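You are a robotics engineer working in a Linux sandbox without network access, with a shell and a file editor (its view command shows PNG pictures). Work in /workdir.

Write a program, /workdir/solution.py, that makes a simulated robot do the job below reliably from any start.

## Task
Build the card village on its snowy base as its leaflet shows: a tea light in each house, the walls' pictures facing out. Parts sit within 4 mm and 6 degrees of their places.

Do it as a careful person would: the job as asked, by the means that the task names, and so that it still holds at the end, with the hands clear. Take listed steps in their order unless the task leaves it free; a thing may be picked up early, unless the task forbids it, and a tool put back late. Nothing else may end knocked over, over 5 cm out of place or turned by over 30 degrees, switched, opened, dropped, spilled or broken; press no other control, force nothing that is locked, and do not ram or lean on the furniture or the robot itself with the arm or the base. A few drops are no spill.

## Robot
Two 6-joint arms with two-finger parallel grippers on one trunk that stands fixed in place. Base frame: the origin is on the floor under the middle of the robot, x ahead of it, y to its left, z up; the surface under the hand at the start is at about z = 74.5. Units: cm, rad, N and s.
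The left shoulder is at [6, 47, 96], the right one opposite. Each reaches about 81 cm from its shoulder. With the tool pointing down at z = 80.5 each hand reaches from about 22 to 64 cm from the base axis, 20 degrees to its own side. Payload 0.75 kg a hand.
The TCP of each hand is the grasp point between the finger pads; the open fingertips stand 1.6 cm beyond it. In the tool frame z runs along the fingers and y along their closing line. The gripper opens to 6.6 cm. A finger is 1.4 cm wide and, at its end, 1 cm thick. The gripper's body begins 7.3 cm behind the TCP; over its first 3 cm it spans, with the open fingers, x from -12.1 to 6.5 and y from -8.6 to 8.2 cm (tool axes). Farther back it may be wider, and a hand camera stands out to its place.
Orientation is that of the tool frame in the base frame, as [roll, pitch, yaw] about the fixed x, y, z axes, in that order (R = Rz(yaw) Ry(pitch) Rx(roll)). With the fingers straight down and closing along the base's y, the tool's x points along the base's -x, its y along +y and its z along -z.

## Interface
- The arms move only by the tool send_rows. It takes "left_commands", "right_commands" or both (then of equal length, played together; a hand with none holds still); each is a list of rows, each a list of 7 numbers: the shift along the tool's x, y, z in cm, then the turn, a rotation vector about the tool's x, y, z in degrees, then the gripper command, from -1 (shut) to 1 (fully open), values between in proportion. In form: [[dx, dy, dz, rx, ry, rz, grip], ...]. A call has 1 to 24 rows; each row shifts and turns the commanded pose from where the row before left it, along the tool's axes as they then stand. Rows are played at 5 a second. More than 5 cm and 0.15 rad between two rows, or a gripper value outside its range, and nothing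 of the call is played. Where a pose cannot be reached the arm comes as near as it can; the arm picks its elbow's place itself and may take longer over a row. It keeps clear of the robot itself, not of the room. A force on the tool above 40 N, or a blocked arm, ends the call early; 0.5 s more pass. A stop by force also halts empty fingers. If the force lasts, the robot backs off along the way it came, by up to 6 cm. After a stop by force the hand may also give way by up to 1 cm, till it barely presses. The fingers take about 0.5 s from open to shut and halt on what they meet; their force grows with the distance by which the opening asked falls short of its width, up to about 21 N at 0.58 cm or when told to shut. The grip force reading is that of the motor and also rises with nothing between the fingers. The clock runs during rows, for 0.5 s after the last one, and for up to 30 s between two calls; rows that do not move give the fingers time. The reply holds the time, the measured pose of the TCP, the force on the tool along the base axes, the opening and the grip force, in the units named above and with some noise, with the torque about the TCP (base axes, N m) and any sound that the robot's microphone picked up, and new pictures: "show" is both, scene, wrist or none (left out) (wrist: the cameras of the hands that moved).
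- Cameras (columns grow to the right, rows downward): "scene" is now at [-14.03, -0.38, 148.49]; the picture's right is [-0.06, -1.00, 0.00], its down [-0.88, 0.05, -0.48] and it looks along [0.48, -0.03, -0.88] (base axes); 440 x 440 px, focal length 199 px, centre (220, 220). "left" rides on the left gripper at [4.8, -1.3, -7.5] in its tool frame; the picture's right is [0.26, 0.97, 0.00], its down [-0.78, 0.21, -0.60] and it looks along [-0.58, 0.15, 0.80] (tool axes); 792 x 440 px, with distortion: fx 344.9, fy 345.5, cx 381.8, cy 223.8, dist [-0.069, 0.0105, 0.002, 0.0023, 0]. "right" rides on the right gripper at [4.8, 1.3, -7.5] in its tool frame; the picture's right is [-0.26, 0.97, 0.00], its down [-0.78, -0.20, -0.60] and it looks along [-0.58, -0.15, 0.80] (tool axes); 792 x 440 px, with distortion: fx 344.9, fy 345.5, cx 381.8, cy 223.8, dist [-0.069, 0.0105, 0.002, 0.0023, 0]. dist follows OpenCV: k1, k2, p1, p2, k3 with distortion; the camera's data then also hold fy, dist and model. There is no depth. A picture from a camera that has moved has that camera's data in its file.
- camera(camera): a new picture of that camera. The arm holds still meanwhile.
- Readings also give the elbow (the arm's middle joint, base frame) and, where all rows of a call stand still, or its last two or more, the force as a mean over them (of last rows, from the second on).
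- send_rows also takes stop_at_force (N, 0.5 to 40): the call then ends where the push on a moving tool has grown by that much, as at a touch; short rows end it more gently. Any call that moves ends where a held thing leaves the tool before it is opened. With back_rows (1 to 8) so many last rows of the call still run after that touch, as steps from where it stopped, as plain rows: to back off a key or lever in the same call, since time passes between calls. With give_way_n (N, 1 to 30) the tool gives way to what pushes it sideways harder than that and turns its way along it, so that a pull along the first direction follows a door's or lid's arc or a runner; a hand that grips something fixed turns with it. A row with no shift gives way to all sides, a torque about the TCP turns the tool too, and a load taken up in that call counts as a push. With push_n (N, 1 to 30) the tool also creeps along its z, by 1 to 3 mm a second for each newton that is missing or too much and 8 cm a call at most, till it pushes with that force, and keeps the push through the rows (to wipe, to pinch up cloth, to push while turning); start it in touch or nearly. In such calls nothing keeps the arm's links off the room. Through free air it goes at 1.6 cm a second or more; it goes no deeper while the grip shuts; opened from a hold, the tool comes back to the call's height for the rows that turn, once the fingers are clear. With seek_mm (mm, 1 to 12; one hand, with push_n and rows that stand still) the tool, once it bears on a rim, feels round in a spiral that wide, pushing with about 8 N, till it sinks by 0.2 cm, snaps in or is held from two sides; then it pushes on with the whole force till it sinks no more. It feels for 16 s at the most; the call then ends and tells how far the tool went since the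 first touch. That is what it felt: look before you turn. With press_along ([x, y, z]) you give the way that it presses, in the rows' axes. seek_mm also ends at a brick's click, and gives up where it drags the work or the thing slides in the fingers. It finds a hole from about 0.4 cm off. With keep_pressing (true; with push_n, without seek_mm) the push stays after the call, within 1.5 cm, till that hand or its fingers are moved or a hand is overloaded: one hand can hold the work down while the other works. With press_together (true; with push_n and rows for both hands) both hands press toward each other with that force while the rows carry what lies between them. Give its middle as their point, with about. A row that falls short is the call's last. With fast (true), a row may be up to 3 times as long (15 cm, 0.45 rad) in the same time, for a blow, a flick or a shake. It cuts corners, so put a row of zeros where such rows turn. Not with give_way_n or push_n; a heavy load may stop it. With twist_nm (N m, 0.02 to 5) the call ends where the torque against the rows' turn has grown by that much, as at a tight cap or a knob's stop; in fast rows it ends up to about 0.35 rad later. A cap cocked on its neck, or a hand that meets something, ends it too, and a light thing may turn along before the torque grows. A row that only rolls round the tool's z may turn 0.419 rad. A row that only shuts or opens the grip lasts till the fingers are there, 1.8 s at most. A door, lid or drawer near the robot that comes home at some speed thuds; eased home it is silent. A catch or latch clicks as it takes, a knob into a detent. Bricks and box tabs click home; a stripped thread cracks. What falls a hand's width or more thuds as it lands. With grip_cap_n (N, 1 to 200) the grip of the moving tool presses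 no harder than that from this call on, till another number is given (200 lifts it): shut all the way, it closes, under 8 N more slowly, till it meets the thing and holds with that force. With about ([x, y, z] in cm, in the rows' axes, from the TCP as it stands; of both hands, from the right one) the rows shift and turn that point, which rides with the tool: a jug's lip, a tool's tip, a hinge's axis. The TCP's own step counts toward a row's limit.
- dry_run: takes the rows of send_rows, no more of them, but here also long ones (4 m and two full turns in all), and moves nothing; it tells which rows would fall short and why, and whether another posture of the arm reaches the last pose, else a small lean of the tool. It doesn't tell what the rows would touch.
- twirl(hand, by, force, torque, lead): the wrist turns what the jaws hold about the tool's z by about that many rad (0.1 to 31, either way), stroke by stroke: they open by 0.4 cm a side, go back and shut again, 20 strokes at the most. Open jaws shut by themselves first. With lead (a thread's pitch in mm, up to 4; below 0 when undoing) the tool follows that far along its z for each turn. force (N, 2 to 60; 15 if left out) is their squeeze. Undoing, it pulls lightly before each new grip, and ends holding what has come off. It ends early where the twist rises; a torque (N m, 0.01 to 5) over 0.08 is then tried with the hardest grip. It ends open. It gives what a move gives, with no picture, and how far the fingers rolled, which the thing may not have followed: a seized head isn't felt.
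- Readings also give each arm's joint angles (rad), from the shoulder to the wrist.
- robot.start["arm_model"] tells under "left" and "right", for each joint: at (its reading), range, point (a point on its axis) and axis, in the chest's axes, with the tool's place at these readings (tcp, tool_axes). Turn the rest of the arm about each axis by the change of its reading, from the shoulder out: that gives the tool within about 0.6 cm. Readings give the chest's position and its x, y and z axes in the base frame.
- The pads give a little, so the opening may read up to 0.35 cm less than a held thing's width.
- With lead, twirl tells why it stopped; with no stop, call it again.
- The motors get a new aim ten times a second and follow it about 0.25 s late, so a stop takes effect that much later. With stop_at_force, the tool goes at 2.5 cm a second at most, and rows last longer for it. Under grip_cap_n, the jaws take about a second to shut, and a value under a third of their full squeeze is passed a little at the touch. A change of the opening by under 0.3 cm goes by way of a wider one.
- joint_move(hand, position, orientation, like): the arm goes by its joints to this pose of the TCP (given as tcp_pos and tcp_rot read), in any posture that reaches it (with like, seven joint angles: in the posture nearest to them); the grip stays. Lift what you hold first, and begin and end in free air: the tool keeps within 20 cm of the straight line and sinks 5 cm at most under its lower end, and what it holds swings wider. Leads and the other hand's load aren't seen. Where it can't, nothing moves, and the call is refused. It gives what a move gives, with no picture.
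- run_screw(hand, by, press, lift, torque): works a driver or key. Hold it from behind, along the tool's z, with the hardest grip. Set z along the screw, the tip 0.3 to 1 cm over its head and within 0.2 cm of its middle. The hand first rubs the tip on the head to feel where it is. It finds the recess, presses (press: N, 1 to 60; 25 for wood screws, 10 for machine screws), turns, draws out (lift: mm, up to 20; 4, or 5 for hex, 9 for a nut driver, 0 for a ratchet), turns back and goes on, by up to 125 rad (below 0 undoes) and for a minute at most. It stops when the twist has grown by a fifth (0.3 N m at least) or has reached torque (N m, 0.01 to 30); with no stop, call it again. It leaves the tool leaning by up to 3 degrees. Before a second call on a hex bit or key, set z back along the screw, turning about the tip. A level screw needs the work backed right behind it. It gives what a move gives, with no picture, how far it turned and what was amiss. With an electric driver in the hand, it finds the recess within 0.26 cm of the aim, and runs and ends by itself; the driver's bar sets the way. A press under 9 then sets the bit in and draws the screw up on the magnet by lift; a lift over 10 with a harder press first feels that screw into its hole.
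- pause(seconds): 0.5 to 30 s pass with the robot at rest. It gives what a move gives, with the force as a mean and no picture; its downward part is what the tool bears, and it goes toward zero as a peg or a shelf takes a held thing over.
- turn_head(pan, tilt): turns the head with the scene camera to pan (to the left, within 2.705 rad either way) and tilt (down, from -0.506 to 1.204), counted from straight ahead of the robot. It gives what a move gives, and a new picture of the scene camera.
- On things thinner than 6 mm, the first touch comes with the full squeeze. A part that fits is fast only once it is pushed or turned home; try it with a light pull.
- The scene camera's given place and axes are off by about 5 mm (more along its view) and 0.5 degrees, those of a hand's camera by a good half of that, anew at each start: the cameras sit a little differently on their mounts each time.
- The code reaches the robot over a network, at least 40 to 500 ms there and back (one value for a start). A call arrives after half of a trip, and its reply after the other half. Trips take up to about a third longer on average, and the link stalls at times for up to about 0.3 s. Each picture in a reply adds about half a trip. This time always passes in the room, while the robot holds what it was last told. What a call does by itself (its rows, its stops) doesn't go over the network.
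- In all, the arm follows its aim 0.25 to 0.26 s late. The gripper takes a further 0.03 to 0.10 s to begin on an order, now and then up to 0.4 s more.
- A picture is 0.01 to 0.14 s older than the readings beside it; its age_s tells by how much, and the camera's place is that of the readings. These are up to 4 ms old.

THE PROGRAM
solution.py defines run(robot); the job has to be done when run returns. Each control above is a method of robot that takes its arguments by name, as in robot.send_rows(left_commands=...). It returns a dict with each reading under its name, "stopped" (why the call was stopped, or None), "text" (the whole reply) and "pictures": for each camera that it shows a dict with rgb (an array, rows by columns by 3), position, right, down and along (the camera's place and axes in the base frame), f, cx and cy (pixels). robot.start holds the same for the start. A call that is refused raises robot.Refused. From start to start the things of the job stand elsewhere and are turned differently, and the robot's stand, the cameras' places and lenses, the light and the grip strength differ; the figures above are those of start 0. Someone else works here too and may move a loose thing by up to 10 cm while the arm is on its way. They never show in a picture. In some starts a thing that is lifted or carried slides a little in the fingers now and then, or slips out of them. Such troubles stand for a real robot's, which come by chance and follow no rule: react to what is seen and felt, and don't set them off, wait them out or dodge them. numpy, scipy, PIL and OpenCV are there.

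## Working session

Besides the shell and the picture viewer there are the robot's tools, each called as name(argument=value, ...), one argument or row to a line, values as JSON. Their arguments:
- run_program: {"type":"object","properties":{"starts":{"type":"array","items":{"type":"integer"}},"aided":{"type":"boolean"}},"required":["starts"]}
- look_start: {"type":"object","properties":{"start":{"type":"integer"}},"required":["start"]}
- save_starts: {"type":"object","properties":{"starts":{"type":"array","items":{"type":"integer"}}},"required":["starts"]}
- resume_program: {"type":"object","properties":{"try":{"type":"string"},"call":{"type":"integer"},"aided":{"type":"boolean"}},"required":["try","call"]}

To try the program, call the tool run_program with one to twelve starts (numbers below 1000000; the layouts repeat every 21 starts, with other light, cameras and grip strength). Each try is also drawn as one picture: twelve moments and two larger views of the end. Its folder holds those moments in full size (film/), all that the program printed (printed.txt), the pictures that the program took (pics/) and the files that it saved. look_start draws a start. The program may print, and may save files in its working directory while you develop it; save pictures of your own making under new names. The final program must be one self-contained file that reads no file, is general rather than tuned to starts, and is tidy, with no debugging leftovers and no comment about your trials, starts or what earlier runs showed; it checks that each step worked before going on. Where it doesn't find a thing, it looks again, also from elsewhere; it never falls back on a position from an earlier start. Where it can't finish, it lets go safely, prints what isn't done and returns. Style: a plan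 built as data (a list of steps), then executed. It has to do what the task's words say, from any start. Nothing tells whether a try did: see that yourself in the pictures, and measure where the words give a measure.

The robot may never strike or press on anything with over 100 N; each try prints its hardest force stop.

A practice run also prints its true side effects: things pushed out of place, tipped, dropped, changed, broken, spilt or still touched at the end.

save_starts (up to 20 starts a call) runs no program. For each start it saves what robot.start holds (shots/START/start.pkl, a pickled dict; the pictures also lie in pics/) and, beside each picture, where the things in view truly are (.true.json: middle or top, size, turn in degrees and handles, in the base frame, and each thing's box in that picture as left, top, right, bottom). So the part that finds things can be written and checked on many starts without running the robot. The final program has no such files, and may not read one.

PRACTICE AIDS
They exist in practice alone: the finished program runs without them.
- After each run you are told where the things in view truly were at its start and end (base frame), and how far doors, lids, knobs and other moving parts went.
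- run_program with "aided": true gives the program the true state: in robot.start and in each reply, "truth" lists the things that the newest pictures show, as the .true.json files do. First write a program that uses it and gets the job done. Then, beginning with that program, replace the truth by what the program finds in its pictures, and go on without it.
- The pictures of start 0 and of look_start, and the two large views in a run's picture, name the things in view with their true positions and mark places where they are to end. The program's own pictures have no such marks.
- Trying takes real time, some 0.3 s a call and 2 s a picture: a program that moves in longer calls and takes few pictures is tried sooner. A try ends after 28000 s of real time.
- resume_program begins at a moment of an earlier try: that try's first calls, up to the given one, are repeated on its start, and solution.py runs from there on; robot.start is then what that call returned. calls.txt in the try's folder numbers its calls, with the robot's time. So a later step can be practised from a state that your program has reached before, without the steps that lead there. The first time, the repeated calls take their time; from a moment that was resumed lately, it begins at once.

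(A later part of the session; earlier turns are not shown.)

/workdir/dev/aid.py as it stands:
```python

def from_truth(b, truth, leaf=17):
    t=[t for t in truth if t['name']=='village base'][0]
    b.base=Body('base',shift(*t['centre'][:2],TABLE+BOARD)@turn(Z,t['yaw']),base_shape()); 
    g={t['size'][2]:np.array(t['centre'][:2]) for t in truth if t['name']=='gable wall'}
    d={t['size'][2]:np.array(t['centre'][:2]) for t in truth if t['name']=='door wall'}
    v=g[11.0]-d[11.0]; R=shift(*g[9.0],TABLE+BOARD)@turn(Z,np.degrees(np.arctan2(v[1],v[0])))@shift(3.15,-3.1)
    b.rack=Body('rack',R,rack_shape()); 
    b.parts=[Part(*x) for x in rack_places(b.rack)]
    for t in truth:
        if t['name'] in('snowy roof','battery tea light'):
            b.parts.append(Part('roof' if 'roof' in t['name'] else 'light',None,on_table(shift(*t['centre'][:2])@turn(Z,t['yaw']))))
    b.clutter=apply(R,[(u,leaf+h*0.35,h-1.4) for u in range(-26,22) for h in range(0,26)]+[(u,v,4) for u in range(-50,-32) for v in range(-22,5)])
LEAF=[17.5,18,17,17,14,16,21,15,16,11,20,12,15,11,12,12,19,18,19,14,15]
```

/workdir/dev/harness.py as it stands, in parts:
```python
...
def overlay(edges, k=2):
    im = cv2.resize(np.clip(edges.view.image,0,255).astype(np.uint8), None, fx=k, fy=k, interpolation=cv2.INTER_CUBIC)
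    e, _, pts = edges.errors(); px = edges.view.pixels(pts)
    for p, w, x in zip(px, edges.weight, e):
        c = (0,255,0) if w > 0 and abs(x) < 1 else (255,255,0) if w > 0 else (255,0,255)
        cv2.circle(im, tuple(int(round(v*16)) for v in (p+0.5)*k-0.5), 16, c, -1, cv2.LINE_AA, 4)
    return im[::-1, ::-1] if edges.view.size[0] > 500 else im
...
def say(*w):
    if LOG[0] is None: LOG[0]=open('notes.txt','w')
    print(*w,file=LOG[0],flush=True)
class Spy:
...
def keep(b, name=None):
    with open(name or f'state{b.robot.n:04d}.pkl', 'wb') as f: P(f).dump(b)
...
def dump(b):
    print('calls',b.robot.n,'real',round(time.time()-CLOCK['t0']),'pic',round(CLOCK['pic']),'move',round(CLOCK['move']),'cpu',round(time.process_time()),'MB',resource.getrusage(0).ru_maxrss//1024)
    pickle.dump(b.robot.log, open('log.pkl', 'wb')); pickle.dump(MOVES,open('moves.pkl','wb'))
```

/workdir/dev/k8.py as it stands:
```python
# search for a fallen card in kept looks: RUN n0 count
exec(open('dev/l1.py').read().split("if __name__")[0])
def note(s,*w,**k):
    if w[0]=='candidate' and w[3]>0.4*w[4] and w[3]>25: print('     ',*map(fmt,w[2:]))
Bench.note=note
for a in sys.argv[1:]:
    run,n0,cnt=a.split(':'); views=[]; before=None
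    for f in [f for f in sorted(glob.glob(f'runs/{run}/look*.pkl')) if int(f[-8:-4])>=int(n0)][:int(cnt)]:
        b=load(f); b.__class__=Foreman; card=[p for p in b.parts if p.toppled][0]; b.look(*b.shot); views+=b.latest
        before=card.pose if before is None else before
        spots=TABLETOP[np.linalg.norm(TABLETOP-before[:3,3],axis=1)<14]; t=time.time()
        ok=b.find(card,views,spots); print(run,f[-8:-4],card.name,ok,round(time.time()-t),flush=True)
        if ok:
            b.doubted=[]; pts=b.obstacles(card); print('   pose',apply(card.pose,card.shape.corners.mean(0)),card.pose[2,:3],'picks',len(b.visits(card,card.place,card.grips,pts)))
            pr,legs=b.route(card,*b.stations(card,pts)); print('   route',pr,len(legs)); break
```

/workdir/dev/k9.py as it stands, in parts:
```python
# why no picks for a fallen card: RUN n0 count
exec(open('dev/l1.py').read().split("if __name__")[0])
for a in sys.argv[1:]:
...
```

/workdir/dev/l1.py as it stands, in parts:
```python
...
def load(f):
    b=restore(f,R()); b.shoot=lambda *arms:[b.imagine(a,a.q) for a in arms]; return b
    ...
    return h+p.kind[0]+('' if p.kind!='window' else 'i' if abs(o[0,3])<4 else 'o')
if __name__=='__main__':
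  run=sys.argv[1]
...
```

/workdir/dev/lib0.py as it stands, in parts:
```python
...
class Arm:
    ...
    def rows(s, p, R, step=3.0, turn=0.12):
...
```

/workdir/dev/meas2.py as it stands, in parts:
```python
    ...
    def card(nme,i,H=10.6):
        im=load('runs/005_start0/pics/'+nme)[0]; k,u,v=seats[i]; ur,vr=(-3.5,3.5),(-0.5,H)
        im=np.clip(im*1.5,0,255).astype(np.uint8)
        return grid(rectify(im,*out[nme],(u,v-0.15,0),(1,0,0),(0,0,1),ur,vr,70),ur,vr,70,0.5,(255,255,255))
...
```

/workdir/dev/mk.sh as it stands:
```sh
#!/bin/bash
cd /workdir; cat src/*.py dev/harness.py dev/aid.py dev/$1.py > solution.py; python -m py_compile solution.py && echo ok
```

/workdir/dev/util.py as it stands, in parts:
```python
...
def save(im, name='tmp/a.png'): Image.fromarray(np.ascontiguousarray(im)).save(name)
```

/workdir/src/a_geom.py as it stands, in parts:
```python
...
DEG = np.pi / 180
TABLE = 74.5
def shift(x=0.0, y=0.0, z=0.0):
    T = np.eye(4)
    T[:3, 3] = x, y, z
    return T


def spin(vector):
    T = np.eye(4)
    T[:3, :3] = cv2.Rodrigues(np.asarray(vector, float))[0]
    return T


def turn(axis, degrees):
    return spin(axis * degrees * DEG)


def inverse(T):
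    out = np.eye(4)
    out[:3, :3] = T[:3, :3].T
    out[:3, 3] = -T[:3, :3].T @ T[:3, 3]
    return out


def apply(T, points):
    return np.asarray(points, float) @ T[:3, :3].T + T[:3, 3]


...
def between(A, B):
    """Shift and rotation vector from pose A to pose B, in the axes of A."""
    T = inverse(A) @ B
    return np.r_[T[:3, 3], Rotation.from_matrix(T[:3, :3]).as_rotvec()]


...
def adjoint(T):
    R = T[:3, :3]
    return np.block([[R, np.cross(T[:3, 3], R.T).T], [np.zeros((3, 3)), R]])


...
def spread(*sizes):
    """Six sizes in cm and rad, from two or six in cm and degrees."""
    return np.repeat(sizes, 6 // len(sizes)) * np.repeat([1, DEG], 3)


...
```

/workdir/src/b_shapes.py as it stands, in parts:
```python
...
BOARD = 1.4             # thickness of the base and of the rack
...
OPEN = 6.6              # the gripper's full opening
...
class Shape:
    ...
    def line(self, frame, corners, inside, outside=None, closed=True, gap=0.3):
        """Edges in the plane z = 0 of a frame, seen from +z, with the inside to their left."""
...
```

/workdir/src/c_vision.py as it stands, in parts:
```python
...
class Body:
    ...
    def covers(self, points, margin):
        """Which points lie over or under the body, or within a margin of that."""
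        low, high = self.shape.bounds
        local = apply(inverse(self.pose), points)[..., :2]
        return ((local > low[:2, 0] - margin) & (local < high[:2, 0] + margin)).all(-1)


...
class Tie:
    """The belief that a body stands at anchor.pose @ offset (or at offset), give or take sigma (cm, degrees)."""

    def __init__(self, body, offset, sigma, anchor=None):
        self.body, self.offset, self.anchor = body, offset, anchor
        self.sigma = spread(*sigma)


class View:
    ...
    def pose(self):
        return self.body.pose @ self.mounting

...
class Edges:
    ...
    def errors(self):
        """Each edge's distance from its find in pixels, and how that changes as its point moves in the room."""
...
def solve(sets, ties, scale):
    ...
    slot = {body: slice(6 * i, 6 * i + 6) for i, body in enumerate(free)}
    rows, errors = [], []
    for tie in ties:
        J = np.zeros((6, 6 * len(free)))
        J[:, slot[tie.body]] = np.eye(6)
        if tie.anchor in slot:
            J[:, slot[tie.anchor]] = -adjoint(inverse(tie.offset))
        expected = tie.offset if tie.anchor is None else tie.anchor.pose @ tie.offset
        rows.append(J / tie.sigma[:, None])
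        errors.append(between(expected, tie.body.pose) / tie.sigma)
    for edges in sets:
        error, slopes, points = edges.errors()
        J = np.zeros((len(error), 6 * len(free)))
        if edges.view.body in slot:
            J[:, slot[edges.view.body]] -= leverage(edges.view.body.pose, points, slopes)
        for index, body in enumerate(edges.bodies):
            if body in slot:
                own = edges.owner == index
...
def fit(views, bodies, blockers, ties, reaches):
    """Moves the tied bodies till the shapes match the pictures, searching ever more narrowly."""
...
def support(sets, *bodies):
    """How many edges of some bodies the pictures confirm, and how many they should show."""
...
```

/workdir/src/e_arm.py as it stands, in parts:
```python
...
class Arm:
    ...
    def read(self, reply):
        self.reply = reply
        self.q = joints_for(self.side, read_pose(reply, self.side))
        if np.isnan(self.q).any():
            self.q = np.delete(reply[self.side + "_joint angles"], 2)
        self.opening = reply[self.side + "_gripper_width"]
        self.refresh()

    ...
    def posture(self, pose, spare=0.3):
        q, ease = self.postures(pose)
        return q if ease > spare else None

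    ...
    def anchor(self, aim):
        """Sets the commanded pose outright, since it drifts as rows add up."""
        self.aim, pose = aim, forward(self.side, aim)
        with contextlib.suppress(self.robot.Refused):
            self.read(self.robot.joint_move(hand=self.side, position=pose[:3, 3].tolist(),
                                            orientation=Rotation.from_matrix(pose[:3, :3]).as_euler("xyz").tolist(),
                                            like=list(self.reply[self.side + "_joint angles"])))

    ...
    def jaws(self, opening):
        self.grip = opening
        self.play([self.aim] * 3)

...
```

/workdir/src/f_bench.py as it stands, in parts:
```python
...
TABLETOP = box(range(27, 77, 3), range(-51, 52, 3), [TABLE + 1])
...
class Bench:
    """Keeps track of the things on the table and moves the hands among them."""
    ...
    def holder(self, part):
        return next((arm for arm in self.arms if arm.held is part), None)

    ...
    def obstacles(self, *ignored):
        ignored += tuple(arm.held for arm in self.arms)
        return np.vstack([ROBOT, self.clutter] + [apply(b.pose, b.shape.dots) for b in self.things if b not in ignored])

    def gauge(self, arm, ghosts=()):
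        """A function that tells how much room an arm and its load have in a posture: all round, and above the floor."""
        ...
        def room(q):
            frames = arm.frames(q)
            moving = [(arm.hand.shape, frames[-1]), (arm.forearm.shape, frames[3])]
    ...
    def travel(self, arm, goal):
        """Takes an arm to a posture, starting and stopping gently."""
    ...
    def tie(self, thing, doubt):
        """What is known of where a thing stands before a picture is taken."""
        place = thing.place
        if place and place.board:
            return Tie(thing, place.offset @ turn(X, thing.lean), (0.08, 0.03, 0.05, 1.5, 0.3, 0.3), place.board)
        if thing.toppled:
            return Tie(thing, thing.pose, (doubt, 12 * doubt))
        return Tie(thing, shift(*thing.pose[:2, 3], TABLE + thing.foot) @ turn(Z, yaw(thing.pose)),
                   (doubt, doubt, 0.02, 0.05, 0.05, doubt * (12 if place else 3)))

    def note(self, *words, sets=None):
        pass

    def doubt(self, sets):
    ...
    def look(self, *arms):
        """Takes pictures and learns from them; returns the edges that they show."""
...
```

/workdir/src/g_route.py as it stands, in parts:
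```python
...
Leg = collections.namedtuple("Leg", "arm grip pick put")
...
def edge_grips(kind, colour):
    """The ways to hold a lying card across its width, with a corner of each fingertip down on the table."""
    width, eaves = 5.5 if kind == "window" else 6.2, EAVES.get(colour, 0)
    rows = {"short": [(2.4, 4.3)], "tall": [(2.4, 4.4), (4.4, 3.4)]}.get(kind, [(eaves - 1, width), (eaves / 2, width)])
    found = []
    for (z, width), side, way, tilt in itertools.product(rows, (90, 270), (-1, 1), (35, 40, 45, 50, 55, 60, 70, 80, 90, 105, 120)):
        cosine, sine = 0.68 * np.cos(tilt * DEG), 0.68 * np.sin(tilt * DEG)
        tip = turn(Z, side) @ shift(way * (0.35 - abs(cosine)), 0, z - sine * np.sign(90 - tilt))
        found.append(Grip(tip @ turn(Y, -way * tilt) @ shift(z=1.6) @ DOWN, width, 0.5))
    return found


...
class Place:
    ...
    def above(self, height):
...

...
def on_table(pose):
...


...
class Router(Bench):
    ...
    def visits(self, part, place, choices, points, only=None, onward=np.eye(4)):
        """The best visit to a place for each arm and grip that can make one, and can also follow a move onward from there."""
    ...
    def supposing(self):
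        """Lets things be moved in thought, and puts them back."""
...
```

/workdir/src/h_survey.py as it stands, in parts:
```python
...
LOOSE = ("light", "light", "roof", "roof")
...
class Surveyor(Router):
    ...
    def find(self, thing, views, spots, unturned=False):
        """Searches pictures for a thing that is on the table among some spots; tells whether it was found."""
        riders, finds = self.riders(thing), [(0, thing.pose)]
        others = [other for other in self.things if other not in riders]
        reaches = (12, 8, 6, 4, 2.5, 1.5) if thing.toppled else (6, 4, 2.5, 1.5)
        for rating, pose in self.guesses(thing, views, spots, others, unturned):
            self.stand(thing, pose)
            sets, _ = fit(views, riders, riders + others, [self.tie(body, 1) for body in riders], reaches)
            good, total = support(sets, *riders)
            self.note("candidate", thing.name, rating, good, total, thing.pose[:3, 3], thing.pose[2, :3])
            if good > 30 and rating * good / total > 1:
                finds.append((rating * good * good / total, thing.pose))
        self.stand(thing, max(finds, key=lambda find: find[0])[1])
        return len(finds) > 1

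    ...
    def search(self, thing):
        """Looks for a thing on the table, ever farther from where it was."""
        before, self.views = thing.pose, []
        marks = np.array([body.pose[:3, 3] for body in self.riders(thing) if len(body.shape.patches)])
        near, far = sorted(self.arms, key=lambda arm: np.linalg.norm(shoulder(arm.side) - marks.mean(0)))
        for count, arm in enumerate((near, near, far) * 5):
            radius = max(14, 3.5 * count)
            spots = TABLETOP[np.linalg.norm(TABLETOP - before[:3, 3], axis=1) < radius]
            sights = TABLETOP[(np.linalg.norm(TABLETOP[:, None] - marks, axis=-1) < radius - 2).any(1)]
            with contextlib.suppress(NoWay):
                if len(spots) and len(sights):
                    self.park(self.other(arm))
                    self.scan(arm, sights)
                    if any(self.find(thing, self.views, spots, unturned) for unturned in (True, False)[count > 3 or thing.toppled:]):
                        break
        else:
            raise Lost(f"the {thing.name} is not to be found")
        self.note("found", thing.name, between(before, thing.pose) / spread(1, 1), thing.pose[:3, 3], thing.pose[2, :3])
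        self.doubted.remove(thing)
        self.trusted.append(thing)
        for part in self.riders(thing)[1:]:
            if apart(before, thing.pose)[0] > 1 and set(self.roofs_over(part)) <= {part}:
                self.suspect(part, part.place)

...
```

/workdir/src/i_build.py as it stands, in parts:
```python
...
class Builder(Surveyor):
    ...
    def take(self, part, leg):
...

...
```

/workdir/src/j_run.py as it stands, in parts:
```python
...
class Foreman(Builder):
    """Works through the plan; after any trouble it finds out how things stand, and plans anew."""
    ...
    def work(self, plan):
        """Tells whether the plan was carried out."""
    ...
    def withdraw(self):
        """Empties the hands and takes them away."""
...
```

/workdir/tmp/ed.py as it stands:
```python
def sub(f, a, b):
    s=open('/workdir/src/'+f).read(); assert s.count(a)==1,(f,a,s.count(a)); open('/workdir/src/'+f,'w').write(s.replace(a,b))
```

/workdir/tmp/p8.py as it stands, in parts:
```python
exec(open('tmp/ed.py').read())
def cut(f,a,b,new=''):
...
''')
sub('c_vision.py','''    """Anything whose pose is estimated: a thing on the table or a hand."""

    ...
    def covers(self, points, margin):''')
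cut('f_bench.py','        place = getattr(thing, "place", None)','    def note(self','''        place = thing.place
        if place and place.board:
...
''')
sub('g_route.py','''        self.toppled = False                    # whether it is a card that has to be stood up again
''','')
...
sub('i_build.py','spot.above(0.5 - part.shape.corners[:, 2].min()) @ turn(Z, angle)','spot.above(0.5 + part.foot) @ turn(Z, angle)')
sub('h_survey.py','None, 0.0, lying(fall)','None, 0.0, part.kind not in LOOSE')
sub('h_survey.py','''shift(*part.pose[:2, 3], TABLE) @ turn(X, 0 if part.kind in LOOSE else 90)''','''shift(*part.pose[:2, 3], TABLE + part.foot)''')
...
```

```bash
cd /workdir; cat > tmp/p9.py <<'E'
exec(open('tmp/ed.py').read())
sub('c_vision.py','''    """The belief that a body stands at anchor.pose @ offset (or at offset), give or take sigma (cm, degrees)."""

    def __init__(self, body, offset, sigma, anchor=None):
        self.body, self.offset, self.anchor = body, offset, anchor
        self.sigma = spread(*sigma)''','''    """The belief that a body stands at anchor.pose @ offset (or at offset), give or take sigma (cm, degrees) in a frame on it."""

    def __init__(self, body, offset, sigma, anchor=None, frame=np.eye(4)):
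        self.body, self.offset, self.anchor = body, offset, anchor
        self.weights = adjoint(inverse(frame)) / spread(*sigma)[:, None]''')
sub('c_vision.py','''        rows.append(J / tie.sigma[:, None])
        errors.append(between(expected, tie.body.pose) / tie.sigma)''','''        rows.append(tie.weights @ J)
        errors.append(tie.weights @ between(expected, tie.body.pose))''')
sub('f_bench.py','''            return Tie(thing, thing.pose, (doubt, 12 * doubt))
''','''            low = min(apply(thing.pose, thing.shape.corners), key=lambda corner: corner[2])
            level = TABLE + BOARD * (self.base.covers(low, 0) or self.rack.covers(low, 0))
            return Tie(thing, shift(z=level - low[2]) @ thing.pose, (doubt, doubt, 0.02, *[12 * doubt] * 3),
                       frame=inverse(thing.pose) @ shift(*low))
''')
sub('h_survey.py','''        reaches = (12, 8, 6, 4, 2.5, 1.5) if thing.toppled else (6, 4, 2.5, 1.5)
''','')
sub('h_survey.py','''            sets, _ = fit(views, riders, riders + others, [self.tie(body, 1) for body in riders], reaches)
''','''            for reaches in [(12, 8, 6)] * thing.toppled + [(6, 4, 2.5, 1.5)]:
                sets, _ = fit(views, riders, riders + others, [self.tie(body, 1) for body in riders], reaches)
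''')
sub('g_route.py','way * (0.35 - abs(cosine))','way * (0.25 - abs(cosine))')
E
python tmp/p9.py; cat dev/common.py | head; timeout 500 python dev/k8.py 024_start110:117:4 024_start120:118:4 024_start123:120:5 024_start113:118:4 024_start111:128:4 024_start116:150:4| grep -v "^      "
```

```text
import sys, pickle, glob, json, time
from PIL import Image
for _f in sorted(glob.glob('/workdir/src/[a-z]_*.py')): exec(compile(open(_f).read(), _f, 'exec'))
np.set_printoptions(suppress=True, precision=3, linewidth=220)
def rd(r, side):
    T = shift(*r[side+'_tcp_pos']); T[:3,:3] = Rotation.from_euler('xyz', r[side+'_tcp_rot']).as_matrix(); return T
def save(im, name='tmp/a.png'): Image.fromarray(np.ascontiguousarray(np.clip(im,0,255).astype(np.uint8))).save(name)
def overlay(edges, k=2):
    im = cv2.resize(np.clip(edges.view.image,0,255).astype(np.uint8), None, fx=k, fy=k, interpolation=cv2.INTER_CUBIC)
    e, _, pts = edges.errors(); px = edges.view.pixels(pts)Traceback (most recent call last):
  File "/workdir/dev/k8.py", line 12, in <module>
    ok=b.find(card,views,spots); print(run,f[-8:-4],card.name,ok,round(time.time()-t),flush=True)
  File "/workdir/src/h_survey.py", line 46, in find
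    for reaches in [(12, 8, 6)] * thing.toppled + [(6, 4, 2.5, 1.5)]:
                   ~~~~~~~~~~~~~^~~~~~~~~~~~~~~
TypeError: can't multiply sequence by non-int of type 'numpy.bool'
```

```bash
cd /workdir; cat > tmp/p9.py <<'E'
exec(open('tmp/ed.py').read())
sub('h_survey.py','''[(12, 8, 6)] * thing.toppled + [(6, 4, 2.5, 1.5)]:''','''((12, 8, 6), (6, 4, 2.5, 1.5))[not thing.toppled:]:''')
sub('h_survey.py','''(True, False)[count > 3 or thing.toppled:]''','''(True, False)[count > 3 or bool(thing.toppled):]''')
E
python tmp/p9.py; sed -i 's/bool(thing.toppled)/thing.toppled/' src/h_survey.py; timeout 550 python dev/k8.py 024_start110:117:4 024_start120:118:4 024_start123:120:5 024_start113:118:4 024_start111:128:4 024_start116:150:4| grep -v "^      "
```

```text
024_start110 0121 blue gable True 3
   pose [ 56.   -35.47  75.31] [ 0.13  0.99 -0.09] picks 0
   route inf 0
024_start120 0121 blue gable True 3
   pose [ 33.64 -21.03  74.47] [-0.01 -1.    0.02] picks 13
   route 2.817509634641078 1
024_start123 0123 tall False 3
024_start123 0127 tall True 5
   pose [29.72 38.51 74.53] [-0.05 -1.    0.01] picks 0
   route inf 0
024_start113 0120 tall True 3
   pose [39.85 27.69 77.13] [-0.02 -0.69  0.72] picks 60
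   route inf 0
024_start111 0131 red window False 2
024_start111 0135 red window True 4
   pose [36.51 24.45 76.32] [0.01 0.01 1.  ] picks 338
   route 1.0 1Traceback (most recent call last):
  File "/workdir/dev/k8.py", line 9, in <module>
    b=load(f); b.__class__=Foreman; card=[p for p in b.parts if p.toppled][0]; b.look(*b.shot); views+=b.latest
                                         ~~~~~~~~~~~~~~~~~~~~~~~~~~~~~~~~~^^^
IndexError: list index out of range
```

```bash
cd /workdir; cat > tmp/p10.py <<'E'
exec(open('dev/l1.py').read().split("if __name__")[0])
b=load('runs/024_start120/look0121.pkl'); b.__class__=Foreman; card=[p for p in b.parts if p.toppled][0]; b.look(*b.shot); views=b.latest
spots=TABLETOP[np.linalg.norm(TABLETOP-card.pose[:3,3],axis=1)<14]
b.find(card,views,spots)
for i in range(4):
    c=apply(card.pose,card.shape.corners); print(c[:,2].min(),c[:,2].max(),card.pose[2,:3])
    t=b.tie(card,1); print((t.weights@between(t.offset,card.pose)))
    sets,cov=fit(views,[card],b.things,[t],(2.5,1.5)); print(support(sets,card), np.sqrt(np.diag(cov[card])))
save(overlay(sets[0],2))
E
python tmp/p10.py
```

```text
74.23208146122687 74.79986474392035 [-0.01 -1.    0.02]
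[ -0.    0.  -13.4   0.    0.    0. ]
(np.int64(119), np.int64(120)) [0.03 0.07 0.03 0.01 0.01 0.02]
74.39786584142696 74.9099546570629 [-0.02 -1.   -0.01]
[ 0.   -0.   -5.11  0.    0.    0.  ]
(np.int64(117), np.int64(120)) [0.08 0.25 0.02 0.03 0.01 0.02]
74.40457442837712 74.92005176014563 [-0.02 -1.    0.01]
[-0.    0.   -4.77  0.    0.    0.  ]
(np.int64(119), np.int64(120)) [0.03 0.07 0.03 0.01 0.01 0.02]
74.39711099454857 74.90704829122038 [-0.02 -1.   -0.01]
[ 0.   -0.   -5.14  0.    0.    0.  ]
(np.int64(117), np.int64(120)) [0.08 0.25 0.02 0.03 0.01 0.02]
```

```bash
cd /workdir; cat > tmp/p9.py <<'E'
exec(open('tmp/ed.py').read())
sub('f_bench.py','''        if thing.toppled:
            low = min(apply(thing.pose, thing.shape.corners), key=lambda corner: corner[2])
            level = TABLE + BOARD * (self.base.covers(low, 0) or self.rack.covers(low, 0))
            return Tie(thing, shift(z=level - low[2]) @ thing.pose, (doubt, doubt, 0.02, *[12 * doubt] * 3),
                       frame=inverse(thing.pose) @ shift(*low))
''','''        if thing.toppled:
            slope = np.cross(Y * np.sign(thing.pose[2, 1]), thing.pose[2, :3])
            pose, tilt = (thing.pose @ spin(slope), 0.05) if np.linalg.norm(slope) < 4 * DEG else (thing.pose, 12 * doubt)
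            low = min(apply(pose, thing.shape.corners), key=lambda corner: corner[2])
            level = TABLE + BOARD * (self.base.covers(low, 0) or self.rack.covers(low, 0))
            return Tie(thing, shift(z=level - low[2]) @ pose, (doubt, doubt, 0.02, tilt, tilt, 12 * doubt),
                       frame=inverse(pose) @ shift(*low))
''')
E
python tmp/p9.py; python tmp/p10.py; timeout 550 python dev/k8.py 024_start110:117:4 024_start120:118:4 024_start123:120:5 024_start113:118:4 | grep -v "^      "
```

```text
74.49663660074609 74.7970243429774 [-0. -1.  0.]
[-0.    0.   -0.17  0.05  0.01  0.  ]
(np.int64(118), np.int64(120)) [0.03 0.02 0.02 0.   0.   0.  ]
74.49681616069417 74.79710960781347 [-0. -1. -0.]
[-0.   -0.   -0.16 -0.01  0.03  0.  ]
(np.int64(118), np.int64(120)) [0.03 0.02 0.02 0.   0.   0.  ]
74.49648761830163 74.79691233846651 [-0. -1.  0.]
[-0.    0.   -0.18  0.05  0.01 -0.  ]
(np.int64(117), np.int64(120)) [0.03 0.02 0.02 0.   0.   0.  ]
74.49659911183578 74.79695720219225 [-0. -1. -0.]
[-0.   -0.   -0.17 -0.02  0.03 -0.  ]
(np.int64(117), np.int64(120)) [0.03 0.02 0.02 0.   0.   0.  ]
024_start110 0121 blue gable True 3
   pose [ 55.89 -35.52  74.65] [ 0.  1. -0.] picks 0
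   route inf 0
024_start120 0121 blue gable True 3
   pose [ 33.59 -21.01  74.65] [-0. -1.  0.] picks 15
   route 2.62351224113605 1
024_start123 0123 tall False 3
024_start123 0127 tall True 6
   pose [29.73 38.52 74.57] [0.05 1.   0.01] picks 0
   route inf 0
024_start113 0120 tall True 3
   pose [39.85 27.69 77.13] [-0.02 -0.69  0.72] picks 60
   route inf 0
```

```bash
cd /workdir; cat > dev/e18.py <<'E'

_note=Bench.note
def note2(self,*w,**k):
    _note(self,*w,**k)
    if w[0]=='TROUBLE': say(''.join('  @'+f.name for f in traceback.extract_tb(w[1].__traceback__))); keep(self,f'trouble{self.robot.n:04d}.pkl')
Bench.note=note2
def drop(b,part,rng):
    choices=part.grips; pts=b.obstacles(part); vs=b.visits(part,part.place,choices,pts)
    if not vs: return False
    arm,i=min(vs,key=lambda k:vs[k].price+choices[k[1]].price)
    spots=[on_table(shift(*p)) for p in TABLETOP-Z if 33<p[0]<55 and abs(p[1])<38]
    near=np.vstack([pts[pts[:,2]<82],b.litter])
    spots.sort(key=lambda s:-min(np.linalg.norm((near-s.pose[:3,3])[:,:2],axis=1).min(),8)+rng.normal()*0.5)
    with b.supposing():
        arm.held,arm.hold=part,inverse(choices[i].pose); room=b.gauge(arm); goal=None
        for s,a in itertools.product(spots[:12],rng.permutation(range(0,360,30))):
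            q=arm.posture(s.above(rng.uniform(2.5,5))@turn(Z,a)@turn(X,rng.normal()*10)@inverse(arm.hold))
            if q is not None and room(q)[0]>1.5: goal=q; break
    if goal is None: return False
    b.errand=[part.place]; b.take(part,Leg(arm,choices[i],vs[arm,i],None))
    b.travel(arm,goal); b.note('DROP',part.name,part.pose[:3,3]); arm.jaws(OPEN if part.kind in LOOSE else 3.5); arm.line(shift(z=5)@arm.hand.pose); arm.jaws(0); b.trusted=[]; return True
def run(robot):
    robot=Spy(robot); b=Foreman(robot); Foreman.inspect=lambda s: None
    rng=np.random.default_rng(int(abs(robot.start['left_tcp_pos'][0])*1000)+1)
    try:
        b.work([]); keep(b,'survey.pkl'); done=0
        kinds=[rng.choice(['light','roof'])]+list(rng.permutation(['window','door','short','gable','tall','window']))
        for kind in kinds:
            for part in rng.permutation([p for p in b.parts if p.kind==kind and not p.toppled]):
                try: ok=drop(b,part,rng)
                except Trouble as t: say('drop failed',t); ok=False
                if ok or b.holder(part): break
            else: continue
            r=b.work([]); print(part.name,r,'stood up' if part.place and not part.toppled else 'NOT stood up',robot.n); done+=1
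            if not r or b.holder(part) or done==4 or robot.n>330: break
        b.withdraw()
    except Exception as e:
        say(traceback.format_exc()); print(repr(e)); keep(b,'crash.pkl')
    finally: dump(b)
SETBACKS=7
E
dev/mk.sh e18
```

```text
ok
```

run_program(
  starts=[110,111,113,116,120,123],
)

```text
start 110: the program ran to its end; ended at 1247 s after 331 calls; force stops 0; side effects: none; picture: runs/025_start110/film.png
truly, at the start (base frame, cm): village base middle [38.2, -9.3, 75.4], turned 94.0 degrees; battery tea light middle [27.2, 17.5, 76.3], turned 132.0 degrees; snowy roof middle [41.1, 13.5, 77.5], turned -101.0 degrees; door wall middle [51.9, -10.2, 79.6], turned -90.0 degrees; gable wall middle [58.1, -3.8, 79.6], turned -90.0 degrees; window wall middle [51.9, 15.0, 78.0], turned -90.0 degrees; window wall middle [51.9, -27.0, 78.0], turned -90.0 degrees; battery tea light middle [38.6, -32.0, 76.3], turned 85.0 degrees; snowy roof middle [70.2, -22.1, 77.5], turned -103.0 degrees; door wall middle [58.1, 13.0, 80.6], turned -90.0 degrees; gable wall middle [58.1, -20.6, 80.6], turned -90.0 degrees; window wall middle [58.1, -12.2, 79.0], turned -90.0 degrees; window wall middle [51.9, -1.8, 79.0], turned -90.0 degrees; short fir half middle [51.9, 6.6, 78.5], turned -90.0 degrees; tall fir half middle [58.1, 4.6, 79.7], turned -90.0 degrees; short fir half middle [51.9, -18.6, 78.5], turned -90.0 degrees
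truly, at the end (base frame, cm): village base middle [38.2, -9.3, 75.4], turned 94.0 degrees; battery tea light middle [40.0, 22.5, 76.3], turned 36.0 degrees; snowy roof middle [41.1, 13.5, 77.5], turned -101.0 degrees; door wall middle [52.0, -10.2, 79.6], turned -90.0 degrees; gable wall middle [58.2, -3.8, 79.6], turned -90.0 degrees; window wall middle [51.9, 15.0, 78.0], turned -90.0 degrees; window wall middle [52.1, -27.0, 78.0], turned -90.0 degrees; battery tea light middle [38.6, -32.0, 76.3], turned 85.0 degrees; snowy roof middle [70.2, -22.1, 77.5], turned -103.0 degrees; door wall middle [58.1, 13.0, 80.6], turned -90.0 degrees; gable wall middle [48.8, -40.1, 76.0], turned -63.0 degrees; window wall middle [58.2, -12.2, 79.0], turned -90.0 degrees; window wall middle [52.0, -1.8, 79.0], turned -90.0 degrees; short fir half middle [51.9, 6.6, 78.5], turned -90.0 degrees; tall fir half middle [58.2, 4.6, 79.7], turned -90.0 degrees; short fir half middle [52.0, -18.6, 78.5], turned -90.0 degrees
Setback: the light has fallen.
light True stood up 120
Setback: the short has fallen.
Setback: the fingers missed the short.
Setback: the short is not where it was.
Setback: the fingers missed the short.
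Setback: the short is not where it was.
short True stood up 210
Setback: the blue gable has fallen.
Setback: the blue gable is not to be found.
blue gable False NOT stood up 328
calls 331 real 1396 pic 113 move 798 cpu 395 MB 358

start 111: the program ran to its end; ended at 1079 s after 264 calls; force stops 0; side effects: none; picture: runs/025_start111/film.png
truly, at the start (base frame, cm): village base middle [37.6, 1.0, 75.4], turned -100.0 degrees; battery tea light middle [29.3, 22.9, 76.3], turned 74.0 degrees; snowy roof middle [65.8, 14.2, 77.5], turned -151.0 degrees; door wall middle [50.3, -4.4, 79.6], turned -89.0 degrees; gable wall middle [56.4, 2.2, 79.6], turned -89.0 degrees; window wall middle [49.7, 20.8, 78.0], turned -89.0 degrees; window wall middle [50.7, -21.2, 78.0], turned -89.0 degrees; battery tea light middle [32.6, -29.9, 76.3], turned 80.0 degrees; snowy roof middle [41.5, -23.9, 77.5], turned -98.0 degrees; door wall middle [55.9, 19.0, 80.6], turned -89.0 degrees; gable wall middle [56.8, -14.6, 80.6], turned -89.0 degrees; window wall middle [56.6, -6.2, 79.0], turned -89.0 degrees; window wall middle [50.1, 4.0, 79.0], turned -89.0 degrees; short fir half middle [49.9, 12.4, 78.5], turned -89.0 degrees; tall fir half middle [56.2, 10.6, 79.7], turned -89.0 degrees; short fir half middle [50.5, -12.8, 78.5], turned -89.0 degrees
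truly, at the end (base frame, cm): village base middle [37.6, 1.0, 75.4], turned -100.0 degrees; battery tea light middle [39.9, 23.5, 76.3], turned 4.0 degrees; snowy roof middle [65.8, 14.2, 77.5], turned -151.0 degrees; door wall middle [50.3, -4.4, 79.6], turned -89.0 degrees; gable wall middle [56.4, 2.2, 79.6], turned -89.0 degrees; window wall middle [49.7, 20.8, 78.0], turned -89.0 degrees; window wall middle [38.3, -29.0, 75.7], turned -152.0 degrees; battery tea light middle [32.6, -29.9, 76.3], turned 80.0 degrees; snowy roof middle [41.5, -23.9, 77.5], turned -98.0 degrees; door wall middle [56.0, 19.0, 80.6], turned -89.0 degrees; gable wall middle [56.8, -14.6, 80.6], turned -89.0 degrees; window wall middle [56.6, -6.2, 79.0], turned -89.0 degrees; window wall middle [50.1, 4.0, 79.0], turned -89.0 degrees; short fir half middle [49.9, 12.4, 78.5], turned -89.0 degrees; tall fir half middle [56.2, 10.6, 79.7], turned -89.0 degrees; short fir half middle [52.7, -30.7, 74.6], turned -150.0 degrees
Setback: the light has fallen.
light True stood up 125
Setback: the short has fallen.
short True NOT stood up 152
Setback: the red window has fallen.
Setback: the red window is not to be found.
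red window False NOT stood up 261
calls 264 real 1200 pic 93 move 681 cpu 344 MB 356

start 113: the program ran to its end; ended at 775 s after 250 calls; force stops 0; side effects: none; picture: runs/025_start113/film.png
truly, at the start (base frame, cm): village base middle [40.4, -2.9, 75.4], turned 89.0 degrees; battery tea light middle [29.2, 14.7, 76.3], turned 36.0 degrees; snowy roof middle [39.9, 19.6, 77.5], turned -88.0 degrees; door wall middle [50.8, -3.9, 79.6], turned -89.0 degrees; gable wall middle [56.9, 2.7, 79.6], turned -89.0 degrees; window wall middle [50.3, 21.3, 78.0], turned -89.0 degrees; window wall middle [51.1, -20.7, 78.0], turned -89.0 degrees; battery tea light middle [29.4, -11.8, 76.3], turned -18.0 degrees; snowy roof middle [39.6, -25.9, 77.5], turned -82.0 degrees; door wall middle [56.6, 19.4, 80.6], turned -89.0 degrees; gable wall middle [57.2, -14.1, 80.6], turned -89.0 degrees; window wall middle [57.1, -5.7, 79.0], turned -89.0 degrees; window wall middle [50.7, 4.5, 79.0], turned -89.0 degrees; short fir half middle [50.5, 12.9, 78.5], turned -89.0 degrees; tall fir half middle [56.7, 11.1, 79.7], turned -89.0 degrees; short fir half middle [51.0, -12.3, 78.5], turned -89.0 degrees
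truly, at the end (base frame, cm): village base middle [40.4, -2.9, 75.4], turned 89.0 degrees; battery tea light middle [29.2, 14.7, 76.3], turned 36.0 degrees; snowy roof middle [39.9, 19.6, 77.5], turned -88.0 degrees; door wall middle [51.0, -3.9, 79.6], turned -89.0 degrees; gable wall middle [57.0, 2.7, 79.6], turned -89.0 degrees; window wall middle [50.4, 21.3, 78.0], turned -89.0 degrees; window wall middle [51.4, -20.6, 78.0], turned -89.0 degrees; battery tea light middle [54.0, -33.0, 76.3], turned 66.0 degrees; snowy roof middle [39.5, -25.7, 77.5], turned -82.0 degrees; door wall middle [56.6, 19.5, 80.6], turned -89.0 degrees; window wall middle [57.2, -5.7, 79.0], turned -89.0 degrees; window wall middle [50.8, 4.5, 79.0], turned -89.0 degrees; short fir half middle [50.6, 12.9, 78.5], turned -89.0 degrees; tall fir half middle [45.6, 22.2, 74.6], turned 180.0 degrees; short fir half middle [42.4, -15.5, 78.5], turned -91.0 degrees; tall fir half middle [57.6, -22.5, 79.7], turned -89.0 degrees
Setback: the light has fallen.
light True stood up 118
Setback: the blue gable has fallen.
blue gable True stood up 170
Setback: the short has fallen.
short True stood up 218
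Setback: the tall has fallen.
tall True NOT stood up 246
calls 250 real 835 pic 94 move 548 cpu 121 MB 310

start 116: the program ran to its end; ended at 1598 s after 401 calls; force stops 0; side effects: none; picture: runs/025_start116/film.png
truly, at the start (base frame, cm): village base middle [37.6, 2.1, 75.4], turned -83.0 degrees; battery tea light middle [31.1, 28.0, 76.3], turned -90.0 degrees; snowy roof middle [40.5, 25.8, 77.5], turned -74.0 degrees; door wall middle [50.6, 1.0, 79.6], turned -88.0 degrees; gable wall middle [56.6, 7.5, 79.6], turned -88.0 degrees; window wall middle [49.9, 26.2, 78.0], turned -88.0 degrees; window wall middle [51.0, -15.8, 78.0], turned -88.0 degrees; battery tea light middle [63.9, -23.9, 76.3], turned 4.0 degrees; snowy roof middle [34.8, -21.9, 77.5], turned -56.0 degrees; door wall middle [56.1, 24.3, 80.6], turned -88.0 degrees; gable wall middle [57.0, -9.3, 80.6], turned -88.0 degrees; window wall middle [56.8, -0.9, 79.0], turned -88.0 degrees; window wall middle [50.3, 9.4, 79.0], turned -88.0 degrees; short fir half middle [50.1, 17.8, 78.5], turned -88.0 degrees; tall fir half middle [56.4, 15.9, 79.7], turned -88.0 degrees; short fir half middle [50.8, -7.4, 78.5], turned -88.0 degrees
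truly, at the end (base frame, cm): village base middle [37.6, 2.1, 75.4], turned -83.0 degrees; battery tea light middle [35.5, 32.5, 76.3], turned 148.0 degrees; snowy roof middle [40.5, 25.8, 77.5], turned -74.0 degrees; door wall middle [50.5, 1.0, 79.6], turned -89.0 degrees; gable wall middle [56.5, 7.5, 79.6], turned -89.0 degrees; window wall middle [49.9, 26.2, 78.0], turned -89.0 degrees; window wall middle [50.9, -15.8, 78.0], turned -89.0 degrees; battery tea light middle [63.9, -23.9, 76.3], turned 4.0 degrees; snowy roof middle [34.8, -21.9, 77.5], turned -56.0 degrees; door wall middle [56.1, 24.3, 80.6], turned -89.0 degrees; gable wall middle [57.0, -9.2, 80.6], turned -89.0 degrees; window wall middle [41.8, -20.5, 76.6], turned -66.0 degrees; window wall middle [50.3, 9.4, 79.0], turned -89.0 degrees; short fir half middle [50.1, 17.8, 78.5], turned -89.0 degrees; tall fir half middle [56.3, 15.9, 79.7], turned -89.0 degrees; short fir half middle [50.7, -7.4, 78.5], turned -89.0 degrees
Setback: the right camera does not find the base where it was.
Setback: the right camera does not find the base where it was.
Setback: the light has fallen.
light True stood up 283
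Setback: the blue window has fallen.
Setback: the blue window is not to be found.
blue window False NOT stood up 398
calls 401 real 1653 pic 153 move 963 cpu 456 MB 371

start 120: the program ran to its end; ended at 662 s after 212 calls; force stops 0; side effects: none; picture: runs/025_start120/film.png
truly, at the start (base frame, cm): village base middle [36.3, 8.3, 75.4], turned -91.0 degrees; battery tea light middle [33.4, 31.8, 76.3], turned -96.0 degrees; snowy roof middle [41.3, 30.7, 77.5], turned -96.0 degrees; door wall middle [51.8, 1.3, 79.6], turned -86.0 degrees; gable wall middle [57.6, 8.1, 79.6], turned -86.0 degrees; window wall middle [50.1, 26.4, 78.0], turned -86.0 degrees; window wall middle [53.0, -15.5, 78.0], turned -86.0 degrees; battery tea light middle [29.3, -13.5, 76.3], turned -83.0 degrees; snowy roof middle [41.5, -14.8, 77.5], turned -166.0 degrees; door wall middle [56.4, 24.8, 80.6], turned -86.0 degrees; gable wall middle [58.8, -8.7, 80.6], turned -86.0 degrees; window wall middle [58.2, -0.3, 79.0], turned -86.0 degrees; window wall middle [51.2, 9.6, 79.0], turned -86.0 degrees; short fir half middle [50.7, 18.0, 78.5], turned -86.0 degrees; tall fir half middle [57.0, 16.5, 79.7], turned -86.0 degrees; short fir half middle [52.4, -7.1, 78.5], turned -86.0 degrees
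truly, at the end (base frame, cm): village base middle [36.3, 8.3, 75.4], turned -91.0 degrees; battery tea light middle [33.4, 31.8, 76.3], turned -96.0 degrees; snowy roof middle [41.3, 30.7, 77.5], turned -96.0 degrees; door wall middle [51.8, 1.3, 79.6], turned -86.0 degrees; gable wall middle [57.5, 8.1, 79.6], turned -86.0 degrees; window wall middle [32.8, -10.4, 75.4], turned -129.0 degrees; window wall middle [53.0, -15.5, 78.0], turned -86.0 degrees; battery tea light middle [29.3, -13.5, 76.3], turned -83.0 degrees; snowy roof middle [41.1, -17.2, 77.5], turned -61.0 degrees; door wall middle [56.3, 24.8, 80.6], turned -86.0 degrees; gable wall middle [50.2, -37.2, 74.8], turned 150.0 degrees; window wall middle [58.1, -0.3, 79.0], turned -86.0 degrees; window wall middle [51.2, 9.6, 79.0], turned -86.0 degrees; short fir half middle [56.7, 38.6, 74.6], turned -47.0 degrees; tall fir half middle [56.9, 16.4, 79.7], turned -86.0 degrees; short fir half middle [52.4, -7.1, 78.5], turned -86.0 degrees
Setback: the roof has fallen.
roof True stood up 131
Setback: the short has fallen.
short True NOT stood up 155
Setback: the red window has fallen.
red window True NOT stood up 181
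Setback: the blue gable has fallen.
blue gable True NOT stood up 208
calls 212 real 697 pic 69 move 451 cpu 116 MB 313

start 123: the program ran to its end; ended at 935 s after 318 calls; force stops 0; side effects: none; picture: runs/025_start123/film.png
truly, at the start (base frame, cm): village base middle [35.1, 8.9, 75.4], turned -93.0 degrees; battery tea light middle [30.5, 31.1, 76.3], turned -85.0 degrees; snowy roof middle [42.2, 31.2, 77.5], turned -90.0 degrees; door wall middle [50.7, 2.3, 79.6], turned -91.0 degrees; gable wall middle [57.0, 8.6, 79.6], turned -91.0 degrees; window wall middle [51.2, 27.5, 78.0], turned -91.0 degrees; window wall middle [50.3, -14.5, 78.0], turned -91.0 degrees; battery tea light middle [38.5, -13.6, 76.3], turned -19.0 degrees; snowy roof middle [65.6, -7.4, 77.5], turned 101.0 degrees; door wall middle [57.4, 25.4, 80.6], turned -91.0 degrees; gable wall middle [56.7, -8.2, 80.6], turned -91.0 degrees; window wall middle [56.8, 0.2, 79.0], turned -91.0 degrees; window wall middle [50.9, 10.7, 79.0], turned -91.0 degrees; short fir half middle [51.0, 19.1, 78.5], turned -91.0 degrees; tall fir half middle [57.2, 17.0, 79.7], turned -91.0 degrees; short fir half middle [50.5, -6.1, 78.5], turned -91.0 degrees
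truly, at the end (base frame, cm): village base middle [35.1, 8.9, 75.4], turned -93.0 degrees; battery tea light middle [34.4, 31.4, 76.3], turned 145.0 degrees; snowy roof middle [42.2, 31.2, 77.5], turned -90.0 degrees; door wall middle [56.6, 34.7, 74.6], turned 54.0 degrees; gable wall middle [57.0, 8.6, 79.6], turned -91.0 degrees; window wall middle [51.2, 27.5, 78.0], turned -91.0 degrees; window wall middle [36.4, 10.8, 78.0], turned 177.0 degrees; battery tea light middle [38.5, -13.6, 76.3], turned -19.0 degrees; snowy roof middle [65.6, -7.4, 77.5], turned 101.0 degrees; door wall middle [57.3, 25.4, 80.6], turned -91.0 degrees; gable wall middle [56.6, -8.2, 80.6], turned -91.0 degrees; window wall middle [56.8, 0.2, 79.0], turned -91.0 degrees; window wall middle [50.8, 10.7, 79.0], turned -91.0 degrees; short fir half middle [51.0, 19.1, 78.5], turned -91.0 degrees; tall fir half middle [57.1, 17.0, 79.7], turned 89.0 degrees; short fir half middle [50.5, -6.1, 78.5], turned -91.0 degrees
Setback: the light has fallen.
light True stood up 120
Setback: the red window has fallen.
Setback: the fingers do not get round the red window.
red window True stood up 225
Setback: the tall has fallen.
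tall True stood up 289
Setback: the red door has fallen.
red door True NOT stood up 314
calls 318 real 1020 pic 99 move 682 cpu 168 MB 312
```

```bash
cd /workdir; grep -E "calibrate|misfit|TROUBLE|candidate (base|rack)" runs/025_start116/notes.txt | head -90; echo; grep -E "calibrate|misfit" runs/023_start116/notes.txt | head -30
```

```text
7 candidate base 3.72 491 772 [38.17 2.49 75.90] [0.00 0.00 1.00]
7 candidate base 1.68 158 772 [39.62 11.71 75.90] [0.00 0.00 1.00]
7 candidate base 2.09 457 772 [38.13 2.46 75.90] [0.00 0.00 1.00]
7 candidate base 1.49 171 772 [60.97 2.27 75.90] [0.00 -0.00 1.00]
7 candidate base 1.45 223 772 [65.15 5.13 75.90] [0.00 -0.00 1.00]
7 candidate base 1.38 191 772 [46.09 1.75 75.90] [0.00 0.00 1.00]
7 candidate base 1.61 199 772 [35.30 2.14 75.90] [-0.00 0.00 1.00]
7 candidate base 1.33 194 772 [55.47 24.85 75.90] [0.00 0.00 1.00]
7 candidate rack 5.24 1100 1809 [54.19 4.80 75.90] [-0.00 0.00 1.00]
7 candidate rack 1.85 320 1930 [53.56 -5.92 75.90] [0.00 0.00 1.00]
7 candidate rack 2.91 1097 1810 [54.20 4.79 75.90] [-0.00 0.00 1.00]
7 candidate rack 2.31 453 1841 [57.47 5.22 75.90] [-0.00 -0.00 1.00]
7 candidate rack 1.63 248 1568 [55.12 28.57 75.90] [-0.00 0.00 1.00]
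7 candidate rack 1.60 294 1660 [49.95 37.44 75.90] [-0.00 -0.00 1.00]
7 candidate rack 1.59 154 652 [48.05 1.46 75.90] [0.00 0.00 1.00]
7 candidate rack 1.53 324 1930 [51.61 3.84 75.90] [-0.00 0.00 1.00]
12 calibrate left 555 596 [0.98 1.61]
12 misfit 0.00
17 calibrate left 686 718 [0.20 0.57]
17 misfit 0.01
22 calibrate left 547 606 [0.12 0.07]
22 misfit 0.03
26 calibrate left 631 698 [0.09 0.14]
26 misfit 0.04
31 calibrate left 618 655 [0.14 0.13]
31 misfit 0.06
37 calibrate left 679 726 [0.13 0.15]
37 misfit 0.09
59 calibrate right 584 702 [1.58 8.34]
59 misfit 0.00
64 calibrate right 610 767 [1.74 0.79]
64 misfit 0.03
69 calibrate right 518 633 [0.98 0.73]
69 misfit 0.31
73 calibrate right 564 644 [0.97 0.17]
73 misfit 0.47
79 calibrate right 562 693 [0.60 0.38]
79 misfit 0.49
83 calibrate right 586 728 [0.23 0.36]
83 misfit 0.53
83 TROUBLE the right camera does not find the base where it was
  @work  @survey  @calibrate
87 candidate base 3.75 487 772 [38.16 2.48 75.90] [0.00 0.00 1.00]
87 candidate base 1.67 163 772 [39.59 11.76 75.90] [0.00 0.00 1.00]
87 candidate base 2.08 453 772 [38.12 2.45 75.90] [0.00 0.00 1.00]
87 candidate base 1.46 163 772 [60.89 2.24 75.90] [0.00 -0.00 1.00]
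87 candidate base 1.65 191 772 [35.23 2.12 75.90] [-0.00 0.00 1.00]
87 candidate base 1.41 214 772 [65.08 5.05 75.90] [0.00 -0.00 1.00]
87 candidate base 1.41 159 772 [46.84 0.26 75.90] [0.00 0.00 1.00]
87 candidate base 1.31 191 772 [55.62 24.77 75.90] [0.00 -0.00 1.00]
87 candidate rack 5.22 1096 1807 [54.17 4.79 75.90] [-0.00 0.00 1.00]
87 candidate rack 1.84 321 1930 [53.50 -5.93 75.90] [0.00 0.00 1.00]
87 candidate rack 2.89 1097 1810 [54.18 4.79 75.90] [-0.00 0.00 1.00]
87 candidate rack 2.30 445 1841 [57.51 5.20 75.90] [-0.00 0.00 1.00]
87 candidate rack 1.60 282 1651 [49.99 37.43 75.90] [0.00 -0.00 1.00]
87 candidate rack 1.62 163 582 [48.24 1.24 75.90] [-0.00 0.00 1.00]
87 candidate rack 1.52 314 1930 [51.51 3.82 75.90] [-0.00 -0.00 1.00]
87 candidate rack 1.61 237 1570 [55.06 28.56 75.90] [-0.00 0.00 1.00]
92 calibrate left 610 632 [1.39 1.97]
92 misfit 0.00
97 calibrate left 492 495 [0.16 0.62]
97 misfit 0.01
102 calibrate left 550 686 [0.20 0.47]
102 misfit 0.04
107 calibrate left 645 740 [0.07 0.09]
107 misfit 0.05
112 calibrate left 689 718 [0.13 0.11]
112 misfit 0.06
118 calibrate left 633 751 [0.09 0.19]
118 misfit 0.08
141 calibrate right 630 725 [1.51 8.38]
141 misfit 0.00
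146 calibrate right 557 643 [1.42 0.67]
146 misfit 0.04
150 calibrate right 420 543 [1.32 0.45]
150 misfit 0.37
155 calibrate right 580 695 [1.16 0.14]
155 misfit 0.73
155 TROUBLE the right camera does not find the base where it was
  @work  @survey  @calibrate
159 candidate base 3.74 490 772 [38.16 2.48 75.90] [0.00 0.00 1.00]
159 candidate base 1.68 164 772 [39.63 11.80 75.90] [0.00 0.00 1.00]
159 candidate base 2.07 414 772 [38.00 2.41 75.90] [0.00 0.00 1.00]
159 candidate base 1.47 160 772 [60.94 2.21 75.90] [0.00 -0.00 1.00]
159 candidate base 1.45 169 772 [65.65 5.01 75.90] [0.00 -0.00 1.00]
159 candidate base 1.65 196 772 [35.28 2.14 75.90] [-0.00 0.00 1.00]
159 candidate base 1.42 159 772 [46.76 0.24 75.90] [0.00 0.00 1.00]
159 candidate base 1.31 209 772 [56.43 24.85 75.90] [-0.00 0.00 1.00]
159 candidate rack 5.19 1102 1808 [54.17 4.79 75.90] [-0.00 0.00 1.00]
159 candidate rack 1.83 314 1930 [53.50 -5.92 75.90] [0.00 0.00 1.00]

12 calibrate left 729 739 [1.31 1.90]
12 misfit 0.00
17 calibrate left 641 713 [0.30 0.63]
17 misfit 0.03
21 calibrate left 565 648 [0.40 0.36]
21 misfit 0.08
26 calibrate left 615 692 [0.12 0.14]
26 misfit 0.10
31 calibrate left 635 715 [0.12 0.18]
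31 misfit 0.13
35 calibrate left 630 713 [0.13 0.16]
35 misfit 0.16
57 calibrate right 477 535 [2.56 7.83]
57 misfit 0.00
63 calibrate right 621 723 [1.04 0.94]
63 misfit 0.04
67 calibrate right 578 712 [0.80 1.70]
67 misfit 0.32
71 calibrate right 662 769 [0.72 0.26]
71 misfit 0.48
76 calibrate right 566 722 [0.54 0.51]
76 misfit 0.44
80 calibrate right 587 725 [0.62 0.26]
80 misfit 0.42
```

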